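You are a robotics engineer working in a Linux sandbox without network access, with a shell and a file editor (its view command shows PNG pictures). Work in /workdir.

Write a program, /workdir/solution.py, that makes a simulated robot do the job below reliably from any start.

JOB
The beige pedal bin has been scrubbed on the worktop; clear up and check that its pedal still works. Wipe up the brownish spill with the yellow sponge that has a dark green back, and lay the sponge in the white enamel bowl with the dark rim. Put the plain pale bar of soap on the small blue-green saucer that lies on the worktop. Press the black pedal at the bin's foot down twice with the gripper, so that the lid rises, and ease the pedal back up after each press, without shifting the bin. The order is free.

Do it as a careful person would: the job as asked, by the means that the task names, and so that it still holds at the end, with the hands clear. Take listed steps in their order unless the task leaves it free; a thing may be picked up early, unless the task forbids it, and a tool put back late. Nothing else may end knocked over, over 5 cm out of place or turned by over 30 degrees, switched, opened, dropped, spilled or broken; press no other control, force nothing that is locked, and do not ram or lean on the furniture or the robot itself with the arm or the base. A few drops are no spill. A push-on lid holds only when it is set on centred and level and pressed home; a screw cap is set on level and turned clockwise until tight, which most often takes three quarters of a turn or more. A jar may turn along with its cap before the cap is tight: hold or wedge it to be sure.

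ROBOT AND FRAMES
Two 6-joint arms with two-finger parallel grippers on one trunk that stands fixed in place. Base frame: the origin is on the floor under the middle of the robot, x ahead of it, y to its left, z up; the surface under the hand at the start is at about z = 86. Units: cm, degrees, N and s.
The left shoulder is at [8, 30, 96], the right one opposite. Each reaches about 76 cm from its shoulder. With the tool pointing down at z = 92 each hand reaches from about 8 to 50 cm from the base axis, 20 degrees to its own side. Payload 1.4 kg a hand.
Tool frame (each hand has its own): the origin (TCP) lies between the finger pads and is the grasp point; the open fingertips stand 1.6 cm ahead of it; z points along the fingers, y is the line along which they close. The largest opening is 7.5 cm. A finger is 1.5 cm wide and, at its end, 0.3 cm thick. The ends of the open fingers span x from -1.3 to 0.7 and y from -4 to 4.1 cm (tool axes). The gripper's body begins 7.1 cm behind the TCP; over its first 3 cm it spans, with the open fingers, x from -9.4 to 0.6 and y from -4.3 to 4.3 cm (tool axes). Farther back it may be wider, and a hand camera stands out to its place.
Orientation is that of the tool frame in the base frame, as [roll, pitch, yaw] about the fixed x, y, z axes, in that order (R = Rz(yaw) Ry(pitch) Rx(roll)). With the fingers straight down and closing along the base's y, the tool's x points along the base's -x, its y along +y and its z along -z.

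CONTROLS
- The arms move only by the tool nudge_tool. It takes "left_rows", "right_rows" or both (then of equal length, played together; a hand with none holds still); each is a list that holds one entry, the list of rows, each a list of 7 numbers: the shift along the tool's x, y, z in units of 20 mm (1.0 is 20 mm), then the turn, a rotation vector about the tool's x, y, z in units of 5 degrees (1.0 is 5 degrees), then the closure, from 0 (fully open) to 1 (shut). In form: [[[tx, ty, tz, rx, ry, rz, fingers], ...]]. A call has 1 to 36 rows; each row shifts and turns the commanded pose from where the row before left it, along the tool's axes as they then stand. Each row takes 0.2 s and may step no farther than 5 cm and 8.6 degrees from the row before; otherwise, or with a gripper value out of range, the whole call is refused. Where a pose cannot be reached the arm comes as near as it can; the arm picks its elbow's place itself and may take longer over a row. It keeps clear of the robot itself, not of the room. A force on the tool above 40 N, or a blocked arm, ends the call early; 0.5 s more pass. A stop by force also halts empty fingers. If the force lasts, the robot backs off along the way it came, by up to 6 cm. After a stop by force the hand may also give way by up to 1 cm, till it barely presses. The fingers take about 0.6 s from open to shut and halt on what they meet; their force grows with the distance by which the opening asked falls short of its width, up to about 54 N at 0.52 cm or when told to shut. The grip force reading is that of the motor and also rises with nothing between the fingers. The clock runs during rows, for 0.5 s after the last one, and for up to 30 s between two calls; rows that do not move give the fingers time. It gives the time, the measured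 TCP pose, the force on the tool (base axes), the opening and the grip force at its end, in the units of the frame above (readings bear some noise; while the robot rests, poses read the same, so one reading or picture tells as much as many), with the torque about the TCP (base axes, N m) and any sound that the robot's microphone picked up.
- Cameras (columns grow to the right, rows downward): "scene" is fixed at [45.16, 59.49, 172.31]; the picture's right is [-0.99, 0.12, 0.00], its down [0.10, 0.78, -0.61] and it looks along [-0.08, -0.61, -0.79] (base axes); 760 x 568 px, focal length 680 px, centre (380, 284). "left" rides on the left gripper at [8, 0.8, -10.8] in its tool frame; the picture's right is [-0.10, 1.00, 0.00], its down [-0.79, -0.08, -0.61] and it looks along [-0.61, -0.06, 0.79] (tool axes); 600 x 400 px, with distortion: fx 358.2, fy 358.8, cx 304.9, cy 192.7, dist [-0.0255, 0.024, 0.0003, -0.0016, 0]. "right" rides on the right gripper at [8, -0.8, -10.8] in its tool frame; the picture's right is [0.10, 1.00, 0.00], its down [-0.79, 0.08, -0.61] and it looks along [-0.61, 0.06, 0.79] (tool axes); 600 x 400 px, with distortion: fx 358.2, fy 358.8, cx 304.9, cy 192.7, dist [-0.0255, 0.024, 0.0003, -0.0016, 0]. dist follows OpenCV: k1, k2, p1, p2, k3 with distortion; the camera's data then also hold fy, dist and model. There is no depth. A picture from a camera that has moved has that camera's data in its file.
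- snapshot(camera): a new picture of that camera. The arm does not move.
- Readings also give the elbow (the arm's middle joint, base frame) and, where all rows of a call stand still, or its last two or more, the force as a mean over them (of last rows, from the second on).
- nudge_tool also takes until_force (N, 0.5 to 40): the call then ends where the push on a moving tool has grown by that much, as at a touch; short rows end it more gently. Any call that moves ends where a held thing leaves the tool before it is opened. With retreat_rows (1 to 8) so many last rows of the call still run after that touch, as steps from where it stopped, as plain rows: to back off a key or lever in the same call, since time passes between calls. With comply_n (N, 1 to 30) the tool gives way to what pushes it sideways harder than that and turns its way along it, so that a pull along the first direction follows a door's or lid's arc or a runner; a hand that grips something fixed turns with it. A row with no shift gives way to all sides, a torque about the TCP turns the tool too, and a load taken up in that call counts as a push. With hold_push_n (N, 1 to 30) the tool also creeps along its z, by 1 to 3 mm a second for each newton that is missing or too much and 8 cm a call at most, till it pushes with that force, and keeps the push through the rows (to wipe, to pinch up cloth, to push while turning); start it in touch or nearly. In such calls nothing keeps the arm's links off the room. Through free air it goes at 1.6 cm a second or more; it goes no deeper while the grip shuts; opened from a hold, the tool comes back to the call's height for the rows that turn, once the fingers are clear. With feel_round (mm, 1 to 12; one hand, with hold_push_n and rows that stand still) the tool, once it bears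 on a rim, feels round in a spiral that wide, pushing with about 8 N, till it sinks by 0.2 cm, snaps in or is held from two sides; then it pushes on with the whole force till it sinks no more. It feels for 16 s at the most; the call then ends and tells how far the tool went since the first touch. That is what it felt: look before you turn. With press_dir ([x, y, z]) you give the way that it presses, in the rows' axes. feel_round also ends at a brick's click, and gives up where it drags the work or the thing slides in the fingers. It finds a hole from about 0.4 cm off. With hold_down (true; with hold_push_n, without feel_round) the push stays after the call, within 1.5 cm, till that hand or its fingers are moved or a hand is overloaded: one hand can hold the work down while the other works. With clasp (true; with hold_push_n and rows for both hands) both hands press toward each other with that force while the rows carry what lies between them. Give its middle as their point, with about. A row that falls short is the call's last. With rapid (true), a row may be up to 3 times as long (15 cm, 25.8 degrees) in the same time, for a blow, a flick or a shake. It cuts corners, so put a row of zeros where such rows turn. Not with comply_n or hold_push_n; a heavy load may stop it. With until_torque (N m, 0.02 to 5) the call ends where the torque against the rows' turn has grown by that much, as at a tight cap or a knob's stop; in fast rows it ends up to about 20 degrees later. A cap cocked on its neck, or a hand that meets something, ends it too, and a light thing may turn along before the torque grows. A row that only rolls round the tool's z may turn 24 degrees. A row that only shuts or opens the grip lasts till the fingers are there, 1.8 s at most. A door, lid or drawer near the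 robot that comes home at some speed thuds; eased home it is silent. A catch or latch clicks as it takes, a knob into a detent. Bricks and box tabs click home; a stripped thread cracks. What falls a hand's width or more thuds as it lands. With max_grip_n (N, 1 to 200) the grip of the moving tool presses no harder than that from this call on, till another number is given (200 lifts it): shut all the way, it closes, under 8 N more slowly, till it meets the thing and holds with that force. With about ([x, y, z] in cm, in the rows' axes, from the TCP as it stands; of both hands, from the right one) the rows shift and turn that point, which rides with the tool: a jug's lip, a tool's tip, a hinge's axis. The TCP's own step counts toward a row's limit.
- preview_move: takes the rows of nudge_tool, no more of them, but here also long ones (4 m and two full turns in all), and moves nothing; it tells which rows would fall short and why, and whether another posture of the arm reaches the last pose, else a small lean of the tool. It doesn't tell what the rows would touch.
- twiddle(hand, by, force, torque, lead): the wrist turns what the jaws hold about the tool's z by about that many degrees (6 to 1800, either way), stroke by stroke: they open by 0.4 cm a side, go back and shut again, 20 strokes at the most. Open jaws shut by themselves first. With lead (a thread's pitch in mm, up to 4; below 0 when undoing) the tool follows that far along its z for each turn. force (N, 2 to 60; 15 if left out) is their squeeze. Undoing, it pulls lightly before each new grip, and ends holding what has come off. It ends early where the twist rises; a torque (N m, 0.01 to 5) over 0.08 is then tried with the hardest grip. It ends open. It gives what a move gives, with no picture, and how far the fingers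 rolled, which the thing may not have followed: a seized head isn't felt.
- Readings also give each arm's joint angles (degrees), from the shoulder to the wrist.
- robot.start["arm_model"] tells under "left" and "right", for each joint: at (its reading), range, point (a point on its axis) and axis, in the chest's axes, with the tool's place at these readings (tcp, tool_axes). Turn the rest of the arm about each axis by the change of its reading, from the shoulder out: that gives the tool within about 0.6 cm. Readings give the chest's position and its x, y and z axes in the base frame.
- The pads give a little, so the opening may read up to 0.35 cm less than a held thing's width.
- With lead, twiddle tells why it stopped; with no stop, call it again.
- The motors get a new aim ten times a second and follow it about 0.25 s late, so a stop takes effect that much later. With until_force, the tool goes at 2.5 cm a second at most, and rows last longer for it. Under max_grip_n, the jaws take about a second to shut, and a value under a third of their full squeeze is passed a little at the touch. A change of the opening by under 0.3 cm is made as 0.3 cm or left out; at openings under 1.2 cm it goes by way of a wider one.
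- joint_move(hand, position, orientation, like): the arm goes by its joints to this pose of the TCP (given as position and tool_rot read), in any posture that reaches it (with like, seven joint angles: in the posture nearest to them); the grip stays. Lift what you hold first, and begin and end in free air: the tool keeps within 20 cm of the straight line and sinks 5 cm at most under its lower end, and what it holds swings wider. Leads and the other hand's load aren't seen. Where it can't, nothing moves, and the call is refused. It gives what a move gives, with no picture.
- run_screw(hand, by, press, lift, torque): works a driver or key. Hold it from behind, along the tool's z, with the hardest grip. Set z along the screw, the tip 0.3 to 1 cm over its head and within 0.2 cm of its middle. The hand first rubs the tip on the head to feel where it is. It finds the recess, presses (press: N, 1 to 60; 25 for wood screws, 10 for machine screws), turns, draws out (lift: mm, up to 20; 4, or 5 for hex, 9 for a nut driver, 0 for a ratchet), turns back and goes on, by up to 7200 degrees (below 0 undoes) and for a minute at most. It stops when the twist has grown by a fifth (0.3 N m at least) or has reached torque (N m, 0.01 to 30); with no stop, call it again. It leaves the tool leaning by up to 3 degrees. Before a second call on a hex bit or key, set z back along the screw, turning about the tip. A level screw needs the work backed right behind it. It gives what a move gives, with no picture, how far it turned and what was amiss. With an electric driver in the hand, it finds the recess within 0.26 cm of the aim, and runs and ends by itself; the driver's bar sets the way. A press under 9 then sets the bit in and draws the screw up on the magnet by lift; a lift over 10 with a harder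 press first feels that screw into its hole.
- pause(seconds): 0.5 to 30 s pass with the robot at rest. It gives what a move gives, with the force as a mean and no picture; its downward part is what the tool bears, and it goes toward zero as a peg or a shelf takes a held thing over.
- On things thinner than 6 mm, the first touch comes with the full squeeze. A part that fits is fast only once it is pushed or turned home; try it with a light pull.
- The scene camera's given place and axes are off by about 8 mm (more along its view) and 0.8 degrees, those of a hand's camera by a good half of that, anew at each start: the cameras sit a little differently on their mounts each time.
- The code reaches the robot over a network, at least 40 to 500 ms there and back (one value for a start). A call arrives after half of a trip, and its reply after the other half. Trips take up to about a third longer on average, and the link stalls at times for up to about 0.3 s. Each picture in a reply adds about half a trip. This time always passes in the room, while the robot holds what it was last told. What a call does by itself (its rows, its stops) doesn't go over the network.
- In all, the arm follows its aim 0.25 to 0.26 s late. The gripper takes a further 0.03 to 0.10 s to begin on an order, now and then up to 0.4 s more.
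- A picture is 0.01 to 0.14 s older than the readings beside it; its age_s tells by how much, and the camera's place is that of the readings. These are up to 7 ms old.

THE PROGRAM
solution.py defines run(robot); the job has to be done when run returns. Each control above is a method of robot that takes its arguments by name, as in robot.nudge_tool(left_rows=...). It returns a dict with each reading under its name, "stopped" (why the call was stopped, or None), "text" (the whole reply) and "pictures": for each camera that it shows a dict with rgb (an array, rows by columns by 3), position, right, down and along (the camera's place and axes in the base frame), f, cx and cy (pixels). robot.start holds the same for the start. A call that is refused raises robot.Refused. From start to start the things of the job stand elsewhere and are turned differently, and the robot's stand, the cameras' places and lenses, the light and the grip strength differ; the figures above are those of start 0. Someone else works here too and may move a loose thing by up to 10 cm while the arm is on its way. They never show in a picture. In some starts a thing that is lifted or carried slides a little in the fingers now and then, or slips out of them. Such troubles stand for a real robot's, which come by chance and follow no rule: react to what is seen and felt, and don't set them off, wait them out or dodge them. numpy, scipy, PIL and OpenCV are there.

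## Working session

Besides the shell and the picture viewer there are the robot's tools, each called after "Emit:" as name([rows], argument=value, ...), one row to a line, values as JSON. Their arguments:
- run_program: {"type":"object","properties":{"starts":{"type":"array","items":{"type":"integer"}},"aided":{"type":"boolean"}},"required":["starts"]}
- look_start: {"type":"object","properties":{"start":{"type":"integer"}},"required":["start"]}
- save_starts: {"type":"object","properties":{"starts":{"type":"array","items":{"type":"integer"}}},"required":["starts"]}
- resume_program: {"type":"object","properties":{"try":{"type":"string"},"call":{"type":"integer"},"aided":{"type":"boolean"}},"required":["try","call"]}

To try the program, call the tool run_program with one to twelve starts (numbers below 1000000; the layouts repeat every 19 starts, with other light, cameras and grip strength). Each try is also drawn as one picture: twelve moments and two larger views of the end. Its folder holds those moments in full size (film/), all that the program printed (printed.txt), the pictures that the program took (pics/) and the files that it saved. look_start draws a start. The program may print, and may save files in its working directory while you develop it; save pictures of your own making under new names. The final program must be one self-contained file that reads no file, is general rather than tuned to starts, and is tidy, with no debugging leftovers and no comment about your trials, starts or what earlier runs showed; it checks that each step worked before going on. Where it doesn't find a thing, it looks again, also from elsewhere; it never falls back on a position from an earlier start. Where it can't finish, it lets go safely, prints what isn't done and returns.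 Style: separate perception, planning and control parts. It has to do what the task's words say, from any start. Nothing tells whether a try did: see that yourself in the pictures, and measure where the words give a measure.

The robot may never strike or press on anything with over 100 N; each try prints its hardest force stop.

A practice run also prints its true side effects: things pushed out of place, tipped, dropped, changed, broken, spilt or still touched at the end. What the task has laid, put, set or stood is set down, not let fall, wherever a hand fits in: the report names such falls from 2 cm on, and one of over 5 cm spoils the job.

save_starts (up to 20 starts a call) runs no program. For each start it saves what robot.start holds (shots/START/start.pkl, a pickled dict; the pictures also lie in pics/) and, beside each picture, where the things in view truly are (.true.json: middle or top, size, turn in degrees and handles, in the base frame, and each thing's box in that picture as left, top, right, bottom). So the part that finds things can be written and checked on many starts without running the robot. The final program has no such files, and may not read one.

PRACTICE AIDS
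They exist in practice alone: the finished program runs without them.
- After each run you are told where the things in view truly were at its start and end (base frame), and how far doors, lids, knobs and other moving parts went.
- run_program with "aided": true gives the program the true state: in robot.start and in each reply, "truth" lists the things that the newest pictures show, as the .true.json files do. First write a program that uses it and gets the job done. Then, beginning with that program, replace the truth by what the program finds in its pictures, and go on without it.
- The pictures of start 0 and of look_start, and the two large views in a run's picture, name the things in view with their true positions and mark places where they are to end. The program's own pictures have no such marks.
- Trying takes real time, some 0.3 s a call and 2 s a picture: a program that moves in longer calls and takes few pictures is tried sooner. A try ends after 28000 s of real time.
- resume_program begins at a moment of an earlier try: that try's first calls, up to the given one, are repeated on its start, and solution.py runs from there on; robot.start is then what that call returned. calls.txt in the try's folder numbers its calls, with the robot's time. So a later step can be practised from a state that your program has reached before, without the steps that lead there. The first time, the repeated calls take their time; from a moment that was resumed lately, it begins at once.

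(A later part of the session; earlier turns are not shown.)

```bash
cd /workdir; ls; ls src tmp runs; wc -l src/*
```

```text
build.sh
pics
runs
shots
solution.py
src
start0
tmp
runs:
002_start0
003_start0
003_start10
003_start12
005_start0
006_start1
007_start1
008_start14
009_start1
010_start14
010_start17
010_start2

src:
a_geometry.py
b_perception.py
c_planning.py
d_control.py
e_job.py
kin.py
kin0.py
p0.py
z_dev.py

tmp:
cal.py
cal2.py
col.py
crop.py
lay.py
lg.sh
lm.py
m0.png
m1.png
m2.png
m3.png
m4.png
mont.py
mont2.py
show.py
sp.py
t17.py
t_balls.py
t_cls.py
t_det.py
t_hand.py
t_k.py
t_ped.py
t_plan.py
t_pp.py
t_sp.py
t_sp2.py
tips.py
tr.py
v.png
x_block.py
x_pedal.py
  181 src/a_geometry.py
  619 src/b_perception.py
  310 src/c_planning.py
  116 src/d_control.py
  329 src/e_job.py
   40 src/kin.py
   54 src/kin0.py
   58 src/p0.py
   58 src/z_dev.py
 1765 total
```

```bash
cd /workdir; cat src/a_geometry.py src/c_planning.py
```

```text
"""Clear up the worktop and test the pedal bin.

The soap goes on the saucer, the spill is wiped up, the sponge goes in the bowl
and the bin's pedal is pressed twice.  Parts: geometry, perception, planning,
control and the job itself.  Units are cm, degrees and N, in the base frame.
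"""
from contextlib import suppress
from dataclasses import dataclass
from functools import cached_property
from itertools import product

import cv2
import numpy as np
from scipy import ndimage

# =============================================================================
# Geometry
# =============================================================================

TOP = 86.0                              # height of the worktop
UP = np.array([0.0, 0.0, 1.0])
SIDE = {"left": 1, "right": -1}
SHOULDER_AHEAD, UPPER_ARM, FOREARM, WRIST_LINK = 2.0, 26.39, 25.23, 7.39
ELBOW_STRAIGHT = 13.77                  # the elbow's reading with the arm stretched
JOINT_STIFFNESS = np.array([8000, 8000, 8000, 1000, 1000, 1000])    # N cm a radian
WRIST_IN_TOOL = np.array([-4.37, 0.0, -16.65])


def turn(vector):
    """Rotation matrix of a rotation vector."""
    return cv2.Rodrigues(np.radians(np.asarray(vector, float)))[0]


def turn_vector(matrix):
    return np.degrees(cv2.Rodrigues(matrix)[0].ravel())


def from_rpy(roll, pitch, yaw):
    return turn([0, 0, yaw]) @ turn([0, pitch, 0]) @ turn([roll, 0, 0])


def heading(angle):
    return np.array([np.cos(np.radians(angle)), np.sin(np.radians(angle)), 0.0])


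def azimuth(vector):
    return float(np.degrees(np.arctan2(vector[1], vector[0])))


def wrap(angle, period=360):
    return (angle + period / 2) % period - period / 2


def apart(a, b):
    """Distance of two points seen from above."""
    return float(np.hypot(a[0] - b[0], a[1] - b[1]))


@dataclass(frozen=True)
class Pose:
    p: np.ndarray
    R: np.ndarray

    @staticmethod
    def of(values):
        """From x, y, z, roll, pitch, yaw."""
        return Pose(np.array(values[:3], float), from_rpy(*values[3:]))

    @staticmethod
    def flat(point, yaw, z=TOP):
        return Pose.of([point[0], point[1], z, 0, 0, yaw])

    @staticmethod
    def tool(point, bearing, tilt):
        """Fingers down, then raised by tilt toward the bearing; they close level."""
        return Pose(np.array(point, float), from_rpy(0, 180 - tilt, bearing))

    @property
    def values(self):
        R = self.R
        return np.r_[self.p, np.degrees([np.arctan2(R[2, 1], R[2, 2]), -np.arcsin(np.clip(R[2, 0], -1, 1))]), self.yaw]

    @property
    def yaw(self):
        return azimuth(self.R[:, 0])

    @property
    def inverse(self):
        return Pose(-self.R.T @ self.p, self.R.T)

    def __matmul__(self, other):
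        return Pose(self.p + self.R @ other.p, self.R @ other.R)

    def carry(self, points):
        return np.asarray(points, float) @ self.R.T + self.p

    def shifted(self, shift):
        return Pose(self.p + shift, self.R)

    def twisted(self, twist):
        """Shifted by twist[:3] and turned about its own origin by twist[3:]."""
        return Pose(self.p + twist[:3], turn(twist[3:]) @ self.R)

    def twist_to(self, other):
        return np.r_[other.p - self.p, turn_vector(other.R @ self.R.T)]


def arm_base(hand):
    return np.array([6.0, 30.0 * SIDE[hand], 96.0])


def nearer_hand(point):
    return min(SIDE, key=lambda hand: apart(point, arm_base(hand)))


def chain(first, last, count):
    return np.linspace(np.array(first, float), np.array(last, float), count)


def hand_balls(hand, gap):
    """Balls (x, y, z, radius) in the tool frame that fill the gripper and its camera."""
    y, lens = gap / 2, 0.8 * SIDE[hand]
    half = np.vstack([chain([0.4, y + 0.15, 1.35, 0.25], [0.0, y + 1.1, -6.5, 0.8], 10),
                      chain([-1.1, y + 0.15, 1.35, 0.25], [-4.5, y + 1.0, -4.5, 0.8], 4),
                      chain([-2.0, y + 1.0, -6.4, 1.0], [-8.6, y + 1.0, -6.4, 1.0], 4),
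                      chain([-0.9, 3.2, -8.6, 1.7], [-7.9, 3.2, -8.6, 1.7], 4)])
    return np.vstack([half, half * [1, -1, 1, 1],
                      chain([-0.9, 0, -8.6, 1.7], [-7.9, 0, -8.6, 1.7], 3),
                      chain([-4.4, 0, -11.5, 3.2], [-4.4, 0, -16.6, 3.2], 3),
                      chain([0.0, 0, -13.0, 0.8], [6.5, lens, -11.7, 0.8], 5),
                      [[8.7, lens, -11.7, 1.7]]])


class Posture:
    """The joints and links of an arm whose tool is at a pose."""

    def __init__(self, hand, tool):
        base, fingers = arm_base(hand), tool.R[:, 2]
        wrist = tool.carry(WRIST_IN_TOOL)
        swing = azimuth(wrist - base)
        ahead, across = heading(swing), heading(swing + 90)
        pitch = np.arctan2(fingers @ ahead, fingers[2]) % (2 * np.pi)
        link = np.sin(pitch) * ahead + np.cos(pitch) * UP
        shoulder, knuckle = base + SHOULDER_AHEAD * ahead, wrist - WRIST_LINK * link
        span = knuckle - shoulder
        self.stretch = float(np.linalg.norm(span))
        bend = np.arccos(np.clip((self.stretch ** 2 - UPPER_ARM ** 2 - FOREARM ** 2) / (2 * UPPER_ARM * FOREARM), -1, 1))
        lean = np.arctan2(span @ ahead, span[2]) - np.arctan2(FOREARM * np.sin(bend), UPPER_ARM + FOREARM * np.cos(bend))
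        elbow = shoulder + UPPER_ARM * (np.sin(lean) * ahead + np.cos(lean) * UP)
        under = np.cos(pitch) * ahead - np.sin(pitch) * UP
        sideways = np.arcsin(np.clip(fingers @ across, -1, 1))
        roll = np.arctan2(-under @ tool.R[:, 1], under @ tool.R[:, 0])
        self.tool = tool
        self.joints = np.r_[swing, np.degrees([lean, bend, pitch - lean - bend, sideways, roll])]
        self.joints += [0, 0, ELBOW_STRAIGHT, -ELBOW_STRAIGHT, 0, 0]
        self.pivots = np.array([base, shoulder, elbow, knuckle, wrist, wrist])
        self.axes = np.array([UP, across, across, across, under, fingers])

    @property
    def jacobian(self):
        """The tool's twist for a degree of each joint."""
        return np.vstack([np.radians(np.cross(self.axes, self.tool.p - self.pivots).T), self.axes.T])

    def pressing(self, force):
        """The pose to aim at so that the soft joints keep this posture under a force that the tool exerts."""
        torques = np.cross(self.axes, self.tool.p - self.pivots) @ force
        aim = self.tool
        for pivot, axis, angle in list(zip(self.pivots, self.axes, np.degrees(torques / JOINT_STIFFNESS)))[::-1]:
            aim = Pose(pivot, turn(angle * axis)) @ aim.shifted(-pivot)
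        return aim

    @property
    def balls(self):
        """Balls that fill the links from the shoulder to the wrist's motor."""
        _, shoulder, elbow, knuckle, wrist, _ = self.pivots
        return np.vstack([chain([*shoulder, 4.5], [*elbow, 6.0], 6), chain([*elbow, 7.5], [*knuckle, 4.5], 7),
                          chain([*(wrist + 1.5 * self.axes[4]), 3.5], [*(wrist - 6.0 * self.axes[4]), 4.0], 3)])


def carry_balls(pose, balls):
    return np.c_[pose.carry(balls[:, :3]), balls[:, 3]]
# =============================================================================
# Planning
# =============================================================================

JOINT_LOW = np.array([-140, -80, 22, -86, -86, -115])
JOINT_HIGH = np.array([165, 112, 170, 86, 86, 115])
NEUTRAL = from_rpy(0, 160, 0)           # the tool's turn, relative to the arm's swing, that routes are reckoned from
WALLS = {name: np.vstack([chain(a, b, 9) for a, b in zip(section, section[1:])]) for name, section in {
    "bowl": ((0, 0.7), (4.3, 0.8), (5.5, 1.0), (6.5, 1.9), (7.4, 3.2), (8.3, 5.4)),
    "saucer": ((0, 0.8), (5.0, 0.9), (6.3, 1.05))}.items()}     # radius and height along a section
CLUTTER_HEIGHT = 6.0
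GRIP_HEIGHT = {"soap": 2.4, "sponge": 2.4}      # of the TCP over a thing's foot
CARRY_RISE, LOOK_RISE, AIM_RISE, PRESS_RISE = 3.2, 7.0, 3.2, 4.0
PEDAL_TRAVEL = 2.7
WIPE_RUN_OUT = 3.5


def joint_slack(posture):
    """Degrees by which the joint nearest to its limit stays inside."""
    return float(np.minimum(posture.joints - JOINT_LOW, JOINT_HIGH - posture.joints).min())


def box_distance(points, pose, size):
    beyond = np.abs(pose.inverse.carry(points) - [0, 0, size[2] / 2]) - np.array(size) / 2
    return np.linalg.norm(np.maximum(beyond, 0), axis=1) + np.minimum(beyond.max(axis=1), 0)


def drum_distance(points, centre, radius, height):
    beyond = np.c_[np.hypot(*(points - centre)[:, :2].T) - radius, points[:, 2] - TOP - height]
    return np.linalg.norm(np.maximum(beyond, 0), axis=1) + np.minimum(beyond.max(axis=1), 0)


def distance_to(thing, pose, points):
    if thing in WALLS:
        section = np.c_[np.hypot(*(points - pose.p)[:, :2].T), points[:, 2] - TOP]
        return np.linalg.norm(section[:, None] - WALLS[thing], axis=2).min(axis=1) - 0.15
    if thing == "bin":
        lid_tab = box_distance(points, pose @ Pose.flat([2, 0], 0, BIN_HEIGHT - 7), (6, 11, 10))
        return np.minimum(lid_tab, drum_distance(points, pose.carry([PEDAL_TO_BIN, 0, 0]), BIN_RADIUS + 0.3, BIN_HEIGHT + 25))
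    return box_distance(points, pose, MODELS[thing].size)


def load_balls(thing, in_tool):
    """Balls along the lower edges of a held thing, in the tool frame."""
    length, width, _ = MODELS[thing].size
    points = grid(length - 1, width - 1, 0.5, 6)
    return carry_balls(in_tool, np.c_[points, np.full(len(points), 0.5)])


def backed(pose, rise):
    """A tool pose raised, and drawn back the more the fingers are tilted."""
    return pose.shifted(rise * (UP - 0.7 * pose.R[:, 2] * [1, 1, 0]))


class Space:
    """Where one hand, with what it holds, may go."""

    def __init__(self, world, hand, gap=7.5, load=None, ignored=()):
        self.belief, self.clutter, self.hand = world.belief, world.clutter_distance, hand
        self.balls = np.vstack([hand_balls(hand, gap)] + ([] if load is None else [load]))
        self.own = len(hand_balls(hand, gap))
        things = {**self.belief.things, "bin": self.belief.pose("pedal")}
        self.things = {thing: pose for thing, pose in things.items() if pose and thing not in ignored}

    def slack(self, pose):
        return joint_slack(Posture(self.hand, self.belief.reading_for(self.hand, pose)))

    def clearance(self, pose, grounded=False):
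        """The least distance to anything; a grounded load may touch the worktop."""
        balls = np.vstack([carry_balls(pose, self.balls), Posture(self.hand, pose).balls])
        points, distances = balls[:, :3], balls[:, 2] - TOP
        if grounded:
            distances[self.own:len(self.balls)] = np.inf
        for thing, place in self.things.items():
            distances = np.minimum(distances, distance_to(thing, place, points))
        distances = np.minimum(distances, np.hypot(self.clutter[cells_of(points)], np.maximum(points[:, 2] - TOP - CLUTTER_HEIGHT, 0)))
        return float((distances - balls[:, 3]).min())

    def allows(self, poses, margin=0.4, slack=5.0):
        return (all(self.slack(pose) >= slack for pose in poses)
                and all(self.clearance(pose, grounded=True) >= margin for pose in poses))

    def coordinates(self, pose):
        """Radius, swing, height and turn of a pose about the arm's own axis."""
        out = pose.p - arm_base(self.hand)
        swing = azimuth(out)
        return np.r_[np.hypot(*out[:2]), swing, pose.p[2], turn_vector(turn([0, 0, -swing]) @ pose.R @ NEUTRAL.T)]

    def pose_at(self, coordinates):
        radius, swing, height = coordinates[:3]
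        point = arm_base(self.hand) * [1, 1, 0] + radius * heading(swing) + height * UP
        return Pose(point, turn([0, 0, swing]) @ turn(coordinates[3:]) @ NEUTRAL)

    def raised(self, coordinates, rise, inward):
        """A via point above and behind a pose, drawn in till the arm reaches it."""
        via = coordinates + [0, 0, rise, 0, 0, 0]
        via[0] = max(via[0] - inward, min(via[0], 26.0))
        while self.slack(self.pose_at(via)) < 3 and via[0] > 26:
            via[0] -= 1.0
        return via

    def over(self, pose, rise):
        """A pose above another one that the arm reaches."""
        return self.pose_at(self.raised(self.coordinates(backed(pose, rise)), 0, 0))

    def sweep(self, corners):
        """Poses about 2 cm apart along a line of coordinates."""
        line = [corners[0]]
        for a, b in zip(corners, corners[1:]):
            length = np.linalg.norm((b - a) * [1, np.radians(max(a[0], b[0])), 1, 0.3, 0.3, 0.3])
            line.extend(chain(a, b, int(length / 2) + 2)[1:])
        return [self.pose_at(coordinates) for coordinates in line]

    def routes(self, first, last):
        """Lines of coordinates from one pose to another, the lowest and shortest first."""
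        yield [first, last]
        for rise, inward in ((0, 6), (2, 0), (4, 0), (0, 12), (3, 6), (6, 2), (4, 12), (0, 20), (9, 6), (6, 20), (12, 14)):
            height = max(first[2], last[2]) + rise
            near, far = (self.raised(end, height - end[2], inward) for end in (first, last))
            yield from ([first, far, last], [first, near, last], [first, near, far, last])
        for radius, height in ((30, 97), (26, 103)):
            yield [first, *(np.r_[radius, end[1], height, 0, 0, 0] for end in (first, last)), last]

    def route(self, start, goal, margin=2.0):
        """Poses that lead from start to goal clear of everything, or None."""
        ends = [(pose.p, self.clearance(pose) - 0.2) for pose in (start, goal)]
        least_slack = min(0.0, self.slack(start) - 1, self.slack(goal) - 1)

        def safe(pose, wanted):
            needed = min(wanted, *(room + 0.1 * np.linalg.norm(pose.p - point) for point, room in ends))
            return self.clearance(pose) >= needed and self.slack(pose) >= least_slack

        for wanted in (margin, margin / 2):
            for corners in self.routes(self.coordinates(start), self.coordinates(goal)):
                poses = self.sweep(corners)
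                if all(safe(pose, wanted) for pose in poses[2::3] + poses[1::3] + poses[::3]):
                    return poses
        return None


@dataclass(frozen=True)
class Hold:
    """A way to hold a block across its width."""
    thing: str
    hand: str
    tilt: float
    offset: float       # from the middle toward the near end

    @property
    def in_thing(self):
        return Pose.tool([-self.offset, 0, GRIP_HEIGHT[self.thing]], 0, self.tilt)

    @property
    def cost(self):
        return 0.02 * self.tilt + 0.3 * max(self.tilt - 48, 0) + 0.3 * self.offset ** 2


@dataclass(frozen=True)
class Grasp:
    """A hold from one end of a thing, perhaps leaning across it to gain reach."""
    hold: Hold
    bearing: float
    lean: float = 0.0

    def tool_at(self, pose):
        frame = Pose.flat(pose.p, self.bearing + wrap(pose.yaw - self.bearing, 180), pose.p[2])
        tool = frame @ self.hold.in_thing
        return tool.twisted(np.r_[0.05 * abs(self.lean) * UP, self.lean * frame.R[:, 0]])


@dataclass(frozen=True)
class Press:
    """A way to set the shut fingertips on the pedal."""
    hand: str
    axes: np.ndarray    # the tool's, in the pedal's frame
    across: float

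    def tool_at(self, pedal):
        tips = self.axes @ [-0.3, 0, 1.6]
        return Pose.flat(pedal.p, pedal.yaw) @ Pose(np.array([-0.2, self.across, PEDAL_TOP]) - tips, self.axes)


def rest_height(thing, target, short):
    """How high the foot of a level thing rests that lies short of a dish's middle."""
    length, width, _ = MODELS[thing].size
    return float(np.interp(np.hypot(length / 2 + short, width / 2) - 0.3, *WALLS[target].T)) + 0.1


def above_target(tool, thing, in_tool, target):
    """The pose, clear of a dish's rim, from which a held thing is lowered to a placing pose."""
    lowest = carry_balls(tool, load_balls(thing, in_tool))[:, 2].min() - 0.5
    return backed(tool, max(TOP + MODELS[target].size[2] + 1.6 - lowest, CARRY_RISE))


class Planner:
    """Chooses holds, places and strokes that the arms can reach without touching anything."""

    def __init__(self, world):
        self.world, self.belief = world, world.belief

    def space(self, hand, **options):
        return Space(self.world, hand, **options)

    def holds(self, thing, offsets):
        holds = [Hold(thing, hand, tilt, offset) for hand, tilt, offset in product(SIDE, (10, 20, 28, 35, 40, 45, 49, 52), offsets)]
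        return sorted(holds, key=lambda hold: hold.cost)

    def can_take(self, grasp, pose):
        tool = grasp.tool_at(pose)
        return self.space(grasp.hold.hand, ignored=[grasp.hold.thing]).allows([tool, backed(tool, AIM_RISE)])

    def grasp(self, hold, pose, leans=(0,)):
        """A way to take a thing that lies at a pose, or None."""
        straight = azimuth(pose.p - arm_base(hold.hand))
        bearing = straight + wrap(pose.yaw - straight, 180)
        options = (Grasp(hold, bearing + flip, lean) for lean, flip in product(leans, (0, 180)))
        return next((grasp for grasp in options if self.can_take(grasp, pose)), None)

    def placing(self, hold, target, in_tool=None):
        """(cost, tool pose) for laying a held thing on the saucer or in the bowl, or None."""
        in_tool = in_tool or hold.in_thing.inverse
        centre = self.belief.pose(target).p
        straight = azimuth(centre - arm_base(hold.hand))
        bare = self.space(hold.hand, gap=MODELS[hold.thing].size[1] + 0.8, ignored=[hold.thing])
        laden = self.space(hold.hand, load=load_balls(hold.thing, in_tool), ignored=[hold.thing, target])
        options = sorted((0.7 * short ** 2 + 0.02 * nose_up ** 2 + 0.01 * abs(aside), short, nose_up, aside)
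                         for short, nose_up, aside in product((0, 0.7, 1.4, 2.0), (-6, 0, 4, 8), (0, -15, 15, -30, 30)))
        for cost, short, nose_up, aside in options:
            rest = rest_height(hold.thing, target, short) + MODELS[hold.thing].size[0] / 2 * abs(np.radians(nose_up))
            middle = centre - short * heading(straight + aside)
            tool = Pose.of([*middle[:2], TOP + rest, 0, -nose_up, straight + aside]) @ in_tool.inverse
            above = above_target(tool, hold.thing, in_tool, target)
            if (joint_slack(Posture(hold.hand, tool)) > -1 and bare.allows([tool], margin=0.3) and bare.allows([above], 1.0, 1.0)
                    and laden.clearance(above) > 1.0):
                return cost + 0.05 * max(20 - bare.slack(above), 0), tool
        return None

    def strokes(self, hold, spill, in_tool=None):
        """(cost, tool poses) that draw the sponge's face over all of a spill and back, or None."""
        in_tool = in_tool or hold.in_thing.inverse
        space = self.space(hold.hand, gap=6.0, load=load_balls("sponge", in_tool), ignored=["sponge"])
        straight = azimuth(spill.mean(axis=0) - arm_base(hold.hand))
        for run_out, aside in product((WIPE_RUN_OUT, WIPE_RUN_OUT - 1.5), (0, -15, 15, -30, 30, -50, 50)):
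            frame = Pose.flat(spill.mean(axis=0), straight + aside)
            local = frame.inverse.carry(spill)
            low, high = local.min(axis=0), local.max(axis=0)
            spread = max((high[0] - low[0]) / 2 - 3.0, 0.7)
            near, far = (low[0] + high[0]) / 2 - spread, (low[0] + high[0]) / 2 + spread
            right, left = low[1] - run_out, high[1] + run_out
            corners = ((near, right), (near, left), (far, left), (far, right))
            poses = [frame @ Pose.flat(corner, 0, 0) @ in_tool.inverse for corner in corners]
            between = [a.twisted(a.twist_to(b) / 2) for a, b in zip(poses, poses[1:] + poses[:1])]
            if space.allows(poses + between + [backed(poses[0], CARRY_RISE)], margin=0.6, slack=8.0):
                return 0.01 * abs(aside) + WIPE_RUN_OUT - run_out + 0.03 * max(20 - min(map(space.slack, poses)), 0), poses
        return None

    def transfer(self, thing, use, offsets):
        """(grasp, None) if a grasp serves the use, else (grasp, tool pose) to move the thing first; or None."""
        useful = sorted(((hold.cost + plan[0], hold) for hold in self.holds(thing, offsets) for plan in [use(hold)] if plan),
                        key=lambda pair: pair[0])
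        if not useful:
            return None
        pose = self.belief.pose(thing)
        cost, direct = next(((cost, grasp) for cost, hold in useful for grasp in [self.grasp(hold, pose)] if grasp), (np.inf, None))
        if cost < useful[0][0] + 2.5:
            return direct, None
        return self.regrip(pose, [hold for _, hold in useful[:4]]) or (direct and (direct, None))

    def regrip(self, pose, wanted):
        """A grasp, and a tool pose to set the thing down at so that one of the wanted holds can take it."""
        thing = wanted[0].thing
        for leans in ((0,), (5, -5), (10, -10), (16, -16)):
            grasps = list(filter(None, (self.grasp(hold, pose, leans) for hold in self.holds(thing, (0, 1.5, 2.5)))))[:10]
            for second, spot in product(wanted if grasps else (), self.world.free_spots(thing, pose.p)[:40]):
                for aside in (0, -25, 25):
                    lying = Pose.flat(spot, azimuth(spot - arm_base(second.hand)) + aside)
                    if self.grasp(second, lying):
                        for grasp in grasps:
                            down = self.grasp(grasp.hold, lying)
                            if down:
                                return grasp, down.tool_at(lying)
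        return None

    def pedal_press(self):
        """The press that bends the soft wrist least and keeps clear of the bin, or None."""
        pedal, options = self.belief.pose("pedal"), []
        for hand, aside, tilt, roll, across in product(SIDE, range(-45, 46, 15), range(24, 50, 4), (-90, 90), (-1.5, 0, 1.5)):
            press = Press(hand, Pose.tool([0, 0, 0], aside, tilt).R @ turn([0, 0, roll]), across)
            tool = press.tool_at(pedal)
            posture = Posture(hand, tool)
            if joint_slack(posture) > 12:
                options.append((np.linalg.norm(tool.twist_to(posture.pressing(-16 * UP))[3:]) + 0.3 * abs(across), press))
        for margin, (_, press) in product((2.0, 1.2), sorted(options, key=lambda option: option[0])):
            tool = press.tool_at(pedal)
            shut, wide = (self.space(press.hand, gap=gap, ignored=["pedal"]) for gap in (0.0, 3.0))
            if (wide.allows([tool.shifted(PRESS_RISE * UP)], margin / 2, 8.0) and shut.allows([tool], margin, 8.0)
                    and shut.allows([tool.shifted(-PEDAL_TRAVEL * UP)], 0.5, 8.0)):
                return press
        return None


def park_pose(hand):
    """Out of the way, beside the robot."""
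    swing = 70 * SIDE[hand]
    return Pose.tool(arm_base(hand) + 25 * heading(swing) + 6 * UP, swing, 25)


def survey_pose(hand, swing, distance=0.0):
    """High and near the robot, with the camera looking out over the worktop, or at a place that far away."""
    return Pose.tool(arm_base(hand) + np.clip(distance - 22, 27, 38) * heading(swing) + 11 * UP, swing, np.interp(distance, [45, 60], [18, 26]))
```

```bash
cd /workdir; cat src/d_control.py src/z_dev.py
```

```text
# =============================================================================
# Control
# =============================================================================

FAST, CARRYING, GENTLE, EASING = 15.0, 9.0, 4.0, 0.25       # cm a second
ROW_TIME, MOST_ROWS = 0.2, 36


class Trouble(Exception):
    """A step didn't go as planned."""


class Arm:
    """One arm: its readings, the pose that it was last told to take, and what it holds."""

    def __init__(self, robot, hand):
        self.robot, self.hand = robot, hand
        self.closure = 0.0
        self.load, self.in_tool, self.taken_at = None, None, None
        self.read(robot.start)
        self.aim = self.reading

    def read(self, reply):
        self.reading = Pose.of([*reply[self.hand + "_position"], *reply[self.hand + "_tool_rot"]])
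        self.gap = reply[self.hand + "_finger_gap"]
        self.force = np.array(reply[self.hand + "_ft_force"])

    @property
    def lag(self):
        """How far the tool stays above its aim; it grows as the tool bears on something."""
        return self.reading.p[2] - self.aim.p[2]

    def send(self, poses, leeway=3.5, **options):
        """Plays one row for each pose; the tool may end that far from the last one."""
        for first in range(0, len(poses), MOST_ROWS):
            line = [self.aim, *poses[first:first + MOST_ROWS]]
            steps = [a.inverse @ b for a, b in zip(line, line[1:])]
            rows = [[*(step.p / 2).tolist(), *(turn_vector(step.R) / 5).tolist(), self.closure] for step in steps]
            try:
                reply = self.robot.nudge_tool(**{self.hand + "_rows": [rows]}, **options)
            except self.robot.Refused as refusal:
                raise Trouble(f"a move was refused: {refusal}") from refusal
            self.read(reply)
            self.aim = self.reading if reply["stopped"] else line[-1]
            if reply["stopped"]:
                raise Trouble(f"the {self.hand} arm was stopped: {reply['stopped']}")
            if np.linalg.norm(self.reading.twist_to(self.aim) * [1, 1, 1, 0.3, 0.3, 0.3]) > leeway:
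                self.aim = Posture(self.hand, self.reading).pressing(-self.force)
                raise Trouble(f"the {self.hand} arm didn't get where it was sent")

    def follow(self, poses, speed, **options):
        """Leads the aim through poses, starting and ending softly."""
        line = [self.aim, *poses]
        twists = [a.twist_to(b) for a, b in zip(line, line[1:])]
        run = np.cumsum([0] + [max(np.linalg.norm(twist[:3]) / (speed * ROW_TIME), np.linalg.norm(twist[3:]) / 5.5, 1e-6) for twist in twists])
        time = np.linspace(0, 1, int(np.ceil(run[-1])) + 1)[1:]
        marks = np.interp(run[-1] * time ** 2 * (3 - 2 * time), run, np.arange(len(run)))
        legs = np.minimum(marks.astype(int), len(twists) - 1)
        self.send([line[leg].twisted(twists[leg] * (mark - leg)) for mark, leg in zip(marks, legs)], **options)

    def step_to(self, goal, speed=GENTLE):
        """Moves the aim by what the reading lacks, which makes up for sag and friction."""
        self.follow([self.aim.twisted(self.reading.twist_to(goal))], speed)

    def grip(self, closure, force=200):
        self.closure = closure
        self.send([self.aim] * 3, max_grip_n=force)

    def sink(self, depth, step=0.5, firmness=0.55):
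        """Goes on down till something bears the tool; tells whether anything did."""
        free = self.lag
        for _ in range(int(np.ceil(depth / step))):
            self.follow([self.aim.shifted(-step * UP)], GENTLE)
            if self.lag > free + firmness:
                return True
        return False


class Treadle:
    """Works a sprung or weighted pedal that the fingertips have just touched."""

    MOST_FORCE, LEEWAY = 21.0, 12.0

    def __init__(self, arm):
        self.arm, self.first_aim, self.top = arm, arm.aim, arm.reading.p
        self.force = self.depth = 0.0

    @property
    def sunk(self):
        return self.top[2] - self.arm.reading.p[2]

    def aim_at(self, force, depth):
        return Posture(self.arm.hand, self.first_aim.shifted(-depth * UP)).pressing(-force * UP)

    def bear(self, force, depth):
        self.force, self.depth = force, depth
        self.arm.follow([self.aim_at(force, depth)], GENTLE, leeway=self.LEEWAY)

    def press(self):
        """Pushes harder till the pedal gives, then deeper till it meets its stop; tells whether it got there."""
        self.bear(8.0, 0.0)
        while self.force < self.MOST_FORCE and self.depth < PEDAL_TRAVEL + 1 and apart(self.arm.reading.p, self.top) < 1.3:
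            before = self.sunk
            if self.sunk > self.depth + 0.4 or self.sunk > PEDAL_TRAVEL - 0.2:
                self.bear(self.force, self.depth + 0.5)
            else:
                self.bear(self.force + 1.5, self.depth)
            if self.sunk > PEDAL_TRAVEL - 0.2 and self.sunk - before < 0.2:
                return True
        return False

    def ease_up(self):
        """Takes the force off with the pedal down, then lets it rise at a creep."""
        self.bear(1.0, max(self.sunk - 0.4, 0))
        depths = np.arange(self.depth, -1.4, -EASING * ROW_TIME)
        self.arm.send([self.aim_at(1.0, depth) for depth in depths])


# ---- development only
import pickle, functools, traceback, time as _time
_NAMES={'pedal':'pedal','bowl':'corn basin','saucer':'saucer','sponge':'sponge','soap':'olive soap bar'}
_LOG=[]; _REC=[]; _JOB=[None]; _T=[0.0]; _N=[0]
def _log(*a): _LOG.append('%5.1f '%_T[0]+' '.join(map(str,a)))
def _r(x,n=1): return np.round(np.asarray(x,float),n).tolist()
class _Robot:
    def __init__(s,r): s._r=r; s.start=r.start; s.Refused=r.Refused; _REC.append(('start',{},r.start))
    def __getattr__(s,name):
        def call(**k):
            rep=getattr(s._r,name)(**k); _N[0]+=1; _T[0]=rep.get('time',_T[0]); _REC.append((name,k,rep))
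            if name=='nudge_tool':
                h='left' if 'left_rows' in k else 'right'; a=_JOB[0].arms[h]; p=Pose.of([*rep[h+'_position'],*rep[h+'_tool_rot']])
                extra=[l for l in rep['text'].split('\n') if l and not l.startswith(('left','right','chest','time'))]
                _log(f'  #{_N[0]} {h[0]} n{len(k[h+"_rows"][0])}',_r(p.p,2),'lag',_r(a.aim.twist_to(p)[:3],2),_r(a.aim.twist_to(p)[3:]),'f',rep[h+'_ft_force'],'gap',rep[h+'_finger_gap'],rep[h+'_gripper_force'],extra or '')
            return rep
        return call
def _truth_errors(job):
    T={t['name']:t for t in _REC[-1][2].get('truth',[])}; o=''
    for n,k in _NAMES.items():
        if k in T and job.belief.pose(n): o+=f' {n}{_r((job.belief.pose(n).p-T[k]["centre"])[:2])}'
    return o
def _short(x):
    if isinstance(x,Pose): return f'{_r(x.p)}b{azimuth(x.R[:,1])-90:.0f}t{np.degrees(np.arccos(np.clip(-x.R[2,2],-1,1))):.0f}'
    if isinstance(x,Arm): return x.hand
    if isinstance(x,(Grasp,Hold,str,int,float,bool,set)) or x is None: return str(x)
    if isinstance(x,(tuple,list)): return '('+' '.join(_short(y) for y in x[:6])+')'
    return '.'
def _wrap(cls,name):
    f=getattr(cls,name)
    @functools.wraps(f)
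    def g(s,*a,**k):
        if name=='look':
            r=f(s,*a,**k); _log(f'#{_N[0]} look',a[0],sorted(r[1]),' '.join(f'{n}{_r(s.belief.pose(n).values[[0,1,2,5]])}' for n in sorted(r[1])),'| err' if 'truth' in _REC[-1][2] else '',_truth_errors(s)); return r
        _log(name,*map(_short,a))
        try: r=f(s,*a,**k)
        except Trouble as t:
            if not getattr(t,'logged',0): _log('TROUBLE',t); t.logged=1
            raise
        if r is not None: _log(name,'->',_short(r))
        return r
    setattr(cls,name,g)
for _n,_f in list(vars(Job).items()):
    if callable(_f) and _n not in ('__init__','tool','space','use','park','run','follow','attempt','soap_on_saucer'): _wrap(Job,_n)
for _n in ('leftovers','sponge_in_bowl','lid_darkness','likeliest_spill'):
    def _w(f,n):
        def g(s,*a):
            r=f(s,*a); _log(n,'=>',(len(r[0])*CELL**2,round(r[1],2)) if n=='leftovers' else (r is not None and (_r(r.mean(0)),len(r)*CELL**2,[(_r(q[0]),_r(q[1].mean(0)[:2],0)) for q in s.stains])) if n=='likeliest_spill' else r); return r
        return g
    setattr(World,_n,_w(getattr(World,_n),_n))
def run(robot):
    job=_JOB[0]=Job(_Robot(robot)); t0=_time.process_time()
    try: (globals().get('experiment') or Job.run)(job)
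    except Exception: print(traceback.format_exc()[-900:]); _log(traceback.format_exc())
    open('log.txt','w').write('\n'.join(_LOG)+'\n'); pickle.dump(_REC,open('rec.pkl','wb'))
    print('cpu %.0f'%(_time.process_time()-t0),'heard',[r['heard'] for _,_,r in _REC if r.get('heard')],[l[:100] for l in _LOG if 'TROUBLE' in l][:6])
```

```bash
cd /workdir; cat src/e_job.py
```

```text
# =============================================================================
# The job
# =============================================================================

GRIP_FORCE = {"soap": 35, "sponge": 12}
HELD_GAP = {"soap": (4.7, 6.2), "sponge": (1.0, 6.9)}
SURVEY_SWINGS = (-45, -15, 20)          # toward the arm's own side
ATTEMPTS = 6


class Job:
    def __init__(self, robot):
        self.robot = robot
        self.arms = {hand: Arm(robot, hand) for hand in SIDE}
        self.world = World()
        self.belief = self.world.belief
        self.planner = Planner(self.world)
        self.sought = list(MODELS)      # things that pictures are searched for
        self.presses = 0

    # ---- Looking

    def look(self, camera, things=None):
        """Takes a picture; returns its view and the things that it shows."""
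        picture = self.robot.snapshot(camera=camera)["pictures"][camera]
        view = self.world.open_view(camera, picture, self.arms)
        held = [arm.load for arm in self.arms.values()]
        return view, self.world.recognise(view, [thing for thing in things or self.sought if thing not in held])

    def look_toward(self, point, hand):
        """Takes a picture of a place from high up."""
        arm = self.use(hand)
        self.travel(arm, survey_pose(hand, azimuth(point - arm_base(hand)), apart(point, arm_base(hand))))
        return self.look(hand)

    def survey(self, shift=0):
        """Looks over the whole worktop with all three cameras."""
        for arm in self.arms.values():
            self.park(arm)
        views = [self.look("scene")[0]]
        for hand, swing in product(SIDE, SURVEY_SWINGS):
            self.travel(self.use(hand), survey_pose(hand, (swing + shift) * SIDE[hand]))
            views.append(self.look(hand)[0])
        self.world.map_worktop(views)

    def find(self, *things):
        """Makes sure that things are known, by looking again if need be."""
        for look in (lambda: self.look("scene"), self.survey, lambda: self.survey(-12)):
            if self.world.lost & set(things):
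                look()
        missing = self.world.lost & set(things)
        if missing:
            raise Trouble(f"found no {' and no '.join(sorted(missing))}")

    # ---- Moving

    def tool(self, arm):
        return self.belief.true_pose(arm.hand, arm.reading)

    def space(self, arm):
        load = load_balls(arm.load, arm.in_tool) if arm.load else None
        return self.planner.space(arm.hand, gap=arm.gap, load=load, ignored=[arm.load])

    def follow(self, arm, poses, speed):
        arm.follow([self.belief.reading_for(arm.hand, pose) for pose in poses], speed)

    def travel(self, arm, goal):
        route = self.space(arm).route(self.tool(arm), goal)
        if route is None:
            raise Trouble(f"the {arm.hand} hand has no free way")
        self.follow(arm, route[1:], CARRYING if arm.load else FAST)

    def step_to(self, arm, goal):
        arm.step_to(self.belief.reading_for(arm.hand, goal))

    def rise(self, arm, height, speed=GENTLE):
        """Goes up and back the way a hand comes down."""
        tool, space = self.tool(arm), self.space(arm)
        self.follow(arm, [space.over(tool, part * height) for part in (0.5, 1.0)], speed)

    def park(self, arm):
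        if np.linalg.norm(self.tool(arm).p - park_pose(arm.hand).p) > 4:
            self.travel(arm, park_pose(arm.hand))

    def use(self, hand):
        """The arm of that name, with the other one out of its way."""
        for other in self.arms.values():
            if other.hand != hand:
                self.park(other)
        return self.arms[hand]

    # ---- Handling

    def line_up(self, arm, grasp):
        """Brings the open fingers just over a thing; returns False if it has moved too far for this grasp."""
        thing = grasp.hold.thing
        self.travel(arm, self.space(arm).over(grasp.tool_at(self.belief.pose(thing)), LOOK_RISE))
        for _ in range(5):
            before = self.belief.pose(thing)
            if thing not in self.look(arm.hand)[1]:
                self.world.lost.add(thing)
                raise Trouble(f"the {thing} isn't where it was")
            pose = self.belief.pose(thing)
            if apart(before.p, pose.p) > 2.5 or abs(wrap(before.yaw - pose.yaw, 180)) > 15:
                self.rise(arm, 2.0)
                return False
            goal = backed(grasp.tool_at(pose), AIM_RISE)
            miss = self.tool(arm).twist_to(goal)
            if np.linalg.norm(miss[:3]) < 1.2 and abs(miss[:3] @ goal.R[:, 1]) < 0.35 and abs(miss[5]) < 3:
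                break
            if miss[2] < -2:
                self.step_to(arm, backed(goal, 1.2))
            self.step_to(arm, goal)
        return True

    def pick(self, arm, grasp):
        """Takes up the thing over which the fingers are lined up."""
        thing = grasp.hold.thing
        pose = self.belief.pose(thing)
        goal = grasp.tool_at(pose)
        self.step_to(arm, backed(goal, 1.5))
        self.step_to(arm, goal)
        if self.tool(arm).p[2] > goal.p[2] + 0.7:
            raise Trouble(f"the fingers didn't get down beside the {thing}")
        arm.grip(1.0, GRIP_FORCE[thing])
        if not HELD_GAP[thing][0] < arm.gap < HELD_GAP[thing][1]:
            raise Trouble(f"the fingers shut to {arm.gap} cm and don't hold the {thing}")
        upright = Grasp(grasp.hold, grasp.bearing).tool_at(pose)
        miss = upright.inverse.carry(self.tool(arm).p) * [1, 0, 1]
        arm.load, arm.in_tool, arm.taken_at = thing, grasp.hold.in_thing.inverse.shifted(-miss), upright
        self.rise(arm, CARRY_RISE)

    def lower(self, arm, goal, above):
        """Comes down from above to a tool pose and on till the load rests."""
        self.step_to(arm, goal.twisted(goal.twist_to(above) * 1.4 / (above.p[2] - goal.p[2])))
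        if not arm.sink(4.0):
            raise Trouble(f"the {arm.load} met nothing to rest on")

    def let_go(self, arm):
        """Opens the fingers and backs off; what they held is expected right there."""
        if arm.load:
            pose = self.tool(arm) @ arm.in_tool
            self.belief.reset(arm.load, [1.2, 1.2, 0.4, 4.0, 4.0, 10.0], Pose.flat(pose.p, pose.yaw, max(pose.p[2], TOP)).values)
            self.world.handled.add(arm.load)
        arm.load = None
        arm.grip(0.0)
        self.rise(arm, LOOK_RISE)

    def set_down(self, arm, goal):
        above = backed(goal, CARRY_RISE)
        self.travel(arm, above)
        self.lower(arm, goal, above)
        self.let_go(arm)

    def take_for(self, thing, use, offsets):
        """Takes a thing in a hold that serves a use, setting it down on the way if need be."""
        for _ in range(ATTEMPTS):
            plan = self.planner.transfer(thing, use, offsets)
            if not plan:
                raise Trouble(f"no hand can take the {thing} for this")
            grasp, down = plan
            arm = self.use(grasp.hold.hand)
            if self.line_up(arm, grasp):
                self.pick(arm, grasp)
                if down is None:
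                    return arm, grasp.hold
                self.set_down(arm, down)
        raise Trouble(f"got no good hold of the {thing}")

    def lay(self, thing, target, offsets):
        """Lays a thing on the saucer or in the bowl; returns the hand that did it."""
        arm, hold = self.take_for(thing, lambda hold: self.planner.placing(hold, target), offsets)
        self.look("scene", [target])
        for _ in range(3):
            before = self.belief.pose(target)
            plan = self.planner.placing(hold, target, arm.in_tool)
            if not plan:
                raise Trouble(f"the {target} is out of reach")
            above = above_target(plan[1], thing, arm.in_tool, target)
            self.travel(arm, above)
            self.look(arm.hand, [target])
            shift = (self.belief.pose(target).p - before.p) * [1, 1, 0]
            if np.linalg.norm(shift) < 1.0:
                break
        self.lower(arm, plan[1].shifted(shift), above.shifted(shift))
        self.let_go(arm)
        return arm.hand

    def recover(self):
        """Puts back what is still held and brings the hands up, after a step went wrong."""
        for arm in self.arms.values():
            thing = arm.load
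            with suppress(Trouble):
                if thing and arm.gap > HELD_GAP[thing][0]:
                    self.set_down(arm, arm.taken_at)
            with suppress(Trouble):
                if arm.load and arm.gap > HELD_GAP[thing][0]:
                    arm.sink(12.0)
            with suppress(Trouble):
                if arm.closure or self.tool(arm).p[2] < TOP + LOOK_RISE:
                    self.let_go(arm)
            if thing:
                self.world.lost.add(thing)

    # ---- The steps

    def soap_on_saucer(self):
        soap, saucer = self.belief.pose("soap"), self.belief.pose("saucer")
        return apart(soap.p, saucer.p) < 2.8 and soap.R[2, 2] > 0.97

    def put_soap_on_saucer(self):
        self.find("soap", "saucer")
        if not self.soap_on_saucer():
            hand = self.lay("soap", "saucer", (0, 1.2, 2.2, 2.8))
            if "soap" not in self.look(hand)[1] and "soap" not in self.look_toward(self.belief.pose("saucer").p, hand)[1]:
                self.world.lost.add("soap")
                raise Trouble("the soap isn't seen where it was laid")
        if not self.soap_on_saucer():
            raise Trouble("the soap lies off the saucer's middle")

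    def wipe(self, points):
        """Draws the sponge over these points and leaves it beside them; returns the hand that did it."""
        arm, hold = self.take_for("sponge", lambda hold: self.planner.strokes(hold, points), (0, 1.0))
        plan = self.planner.strokes(hold, points, arm.in_tool)
        if not plan:
            raise Trouble("the spill is out of reach")
        first, *others = plan[1]
        self.travel(arm, backed(first, CARRY_RISE))
        self.lower(arm, first, backed(first, CARRY_RISE))
        depth = self.belief.reading_for(arm.hand, first).p[2] - arm.aim.p[2] + 0.1
        for corner in (*others, first):
            self.follow(arm, [corner.shifted(-depth * UP)], GENTLE)
        self.step_to(arm, self.tool(arm).shifted(0.3 * UP))
        self.let_go(arm)
        return arm.hand

    def wipe_spill(self):
        self.find("sponge")
        if self.world.spill is None:
            self.survey(-12)
            self.world.spill = self.world.likeliest_spill()
        if self.world.spill is None:
            raise Trouble("found no spill")
        hand = self.wipe(self.world.spill)
        left, shown = self.world.leftovers(self.look_toward(self.world.spill.mean(axis=0), hand)[0])
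        if len(left):
            raise Trouble("some of the spill is left")

    def sponge_in_bowl(self, hand):
        return (self.world.sponge_in_bowl(self.look(hand, ["bowl"])[0])
                or self.world.sponge_in_bowl(self.look_toward(self.belief.pose("bowl").p, hand)[0]))

    def put_sponge_in_bowl(self):
        self.find("bowl")
        if "sponge" in self.world.lost and self.sponge_in_bowl(nearer_hand(self.belief.pose("bowl").p)):
            return
        self.find("sponge")
        if not self.sponge_in_bowl(self.lay("sponge", "bowl", (0, 1.2, 2.2, 3.2))):
            self.world.lost.add("sponge")
            raise Trouble("the sponge isn't seen in the bowl")

    def press_once(self, arm, goal):
        """Presses the pedal to its stop, watches the lid rise and eases the pedal up."""
        for height in (2.4, 1.4, 0.6):
            self.step_to(arm, goal.shifted(height * UP))
        if not arm.sink(2.1, step=0.3, firmness=0.3):
            raise Trouble("the fingers missed the pedal")
        shut = self.world.lid_darkness(self.look("scene", ["saucer"])[0])
        treadle = Treadle(arm)
        down = treadle.press()
        raised = self.world.lid_darkness(self.look("scene", ["saucer"])[0])
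        treadle.ease_up()
        self.follow(arm, [goal.shifted(PRESS_RISE * UP)], GENTLE)
        if not down:
            raise Trouble("the pedal didn't go all the way down")
        if None not in (shut, raised) and raised < shut + 0.15:
            print("The pedal went down to its stop, but the lid wasn't seen to rise.")
        self.presses += 1

    def press_pedal(self):
        self.find("pedal")
        press = self.planner.pedal_press()
        if press is None:
            raise Trouble("no hand reaches the pedal")
        arm = self.use(press.hand)
        arm.grip(0.6)
        self.travel(arm, press.tool_at(self.belief.pose("pedal")).shifted(PRESS_RISE * UP))
        self.look(arm.hand, ["pedal"])
        arm.grip(1.0)
        while self.presses < 2:
            self.press_once(arm, press.tool_at(self.belief.pose("pedal")))
        self.rise(arm, 4.0)
        self.park(arm)
        arm.grip(0.0)

    def attempt(self, step):
        """Repeats a step till it works; returns what last went wrong if it never does."""
        for _ in range(ATTEMPTS):
            try:
                step()
                return None
            except Trouble as trouble:
                failure = trouble
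                self.recover()
        return failure

    def get_ready(self):
        for arm in self.arms.values():
            if self.tool(arm).p[2] < TOP + LOOK_RISE:
                self.rise(arm, 9.0, CARRYING)
        self.survey()
        self.world.spill = self.world.likeliest_spill()

    def stand_clear(self):
        for arm in self.arms.values():
            self.park(arm)

    def run(self):
        steps = (("the look over the worktop", self.get_ready), ("putting the soap on the saucer", self.put_soap_on_saucer),
                 ("wiping up the spill", self.wipe_spill), ("laying the sponge in the bowl", self.put_sponge_in_bowl),
                 ("pressing the pedal twice", self.press_pedal), ("taking the hands away", self.stand_clear))
        for name, step in steps:
            failure = self.attempt(step)
            if failure:
                print(f"Not done: {name} ({failure}).")


def run(robot):
    Job(robot).run()
```

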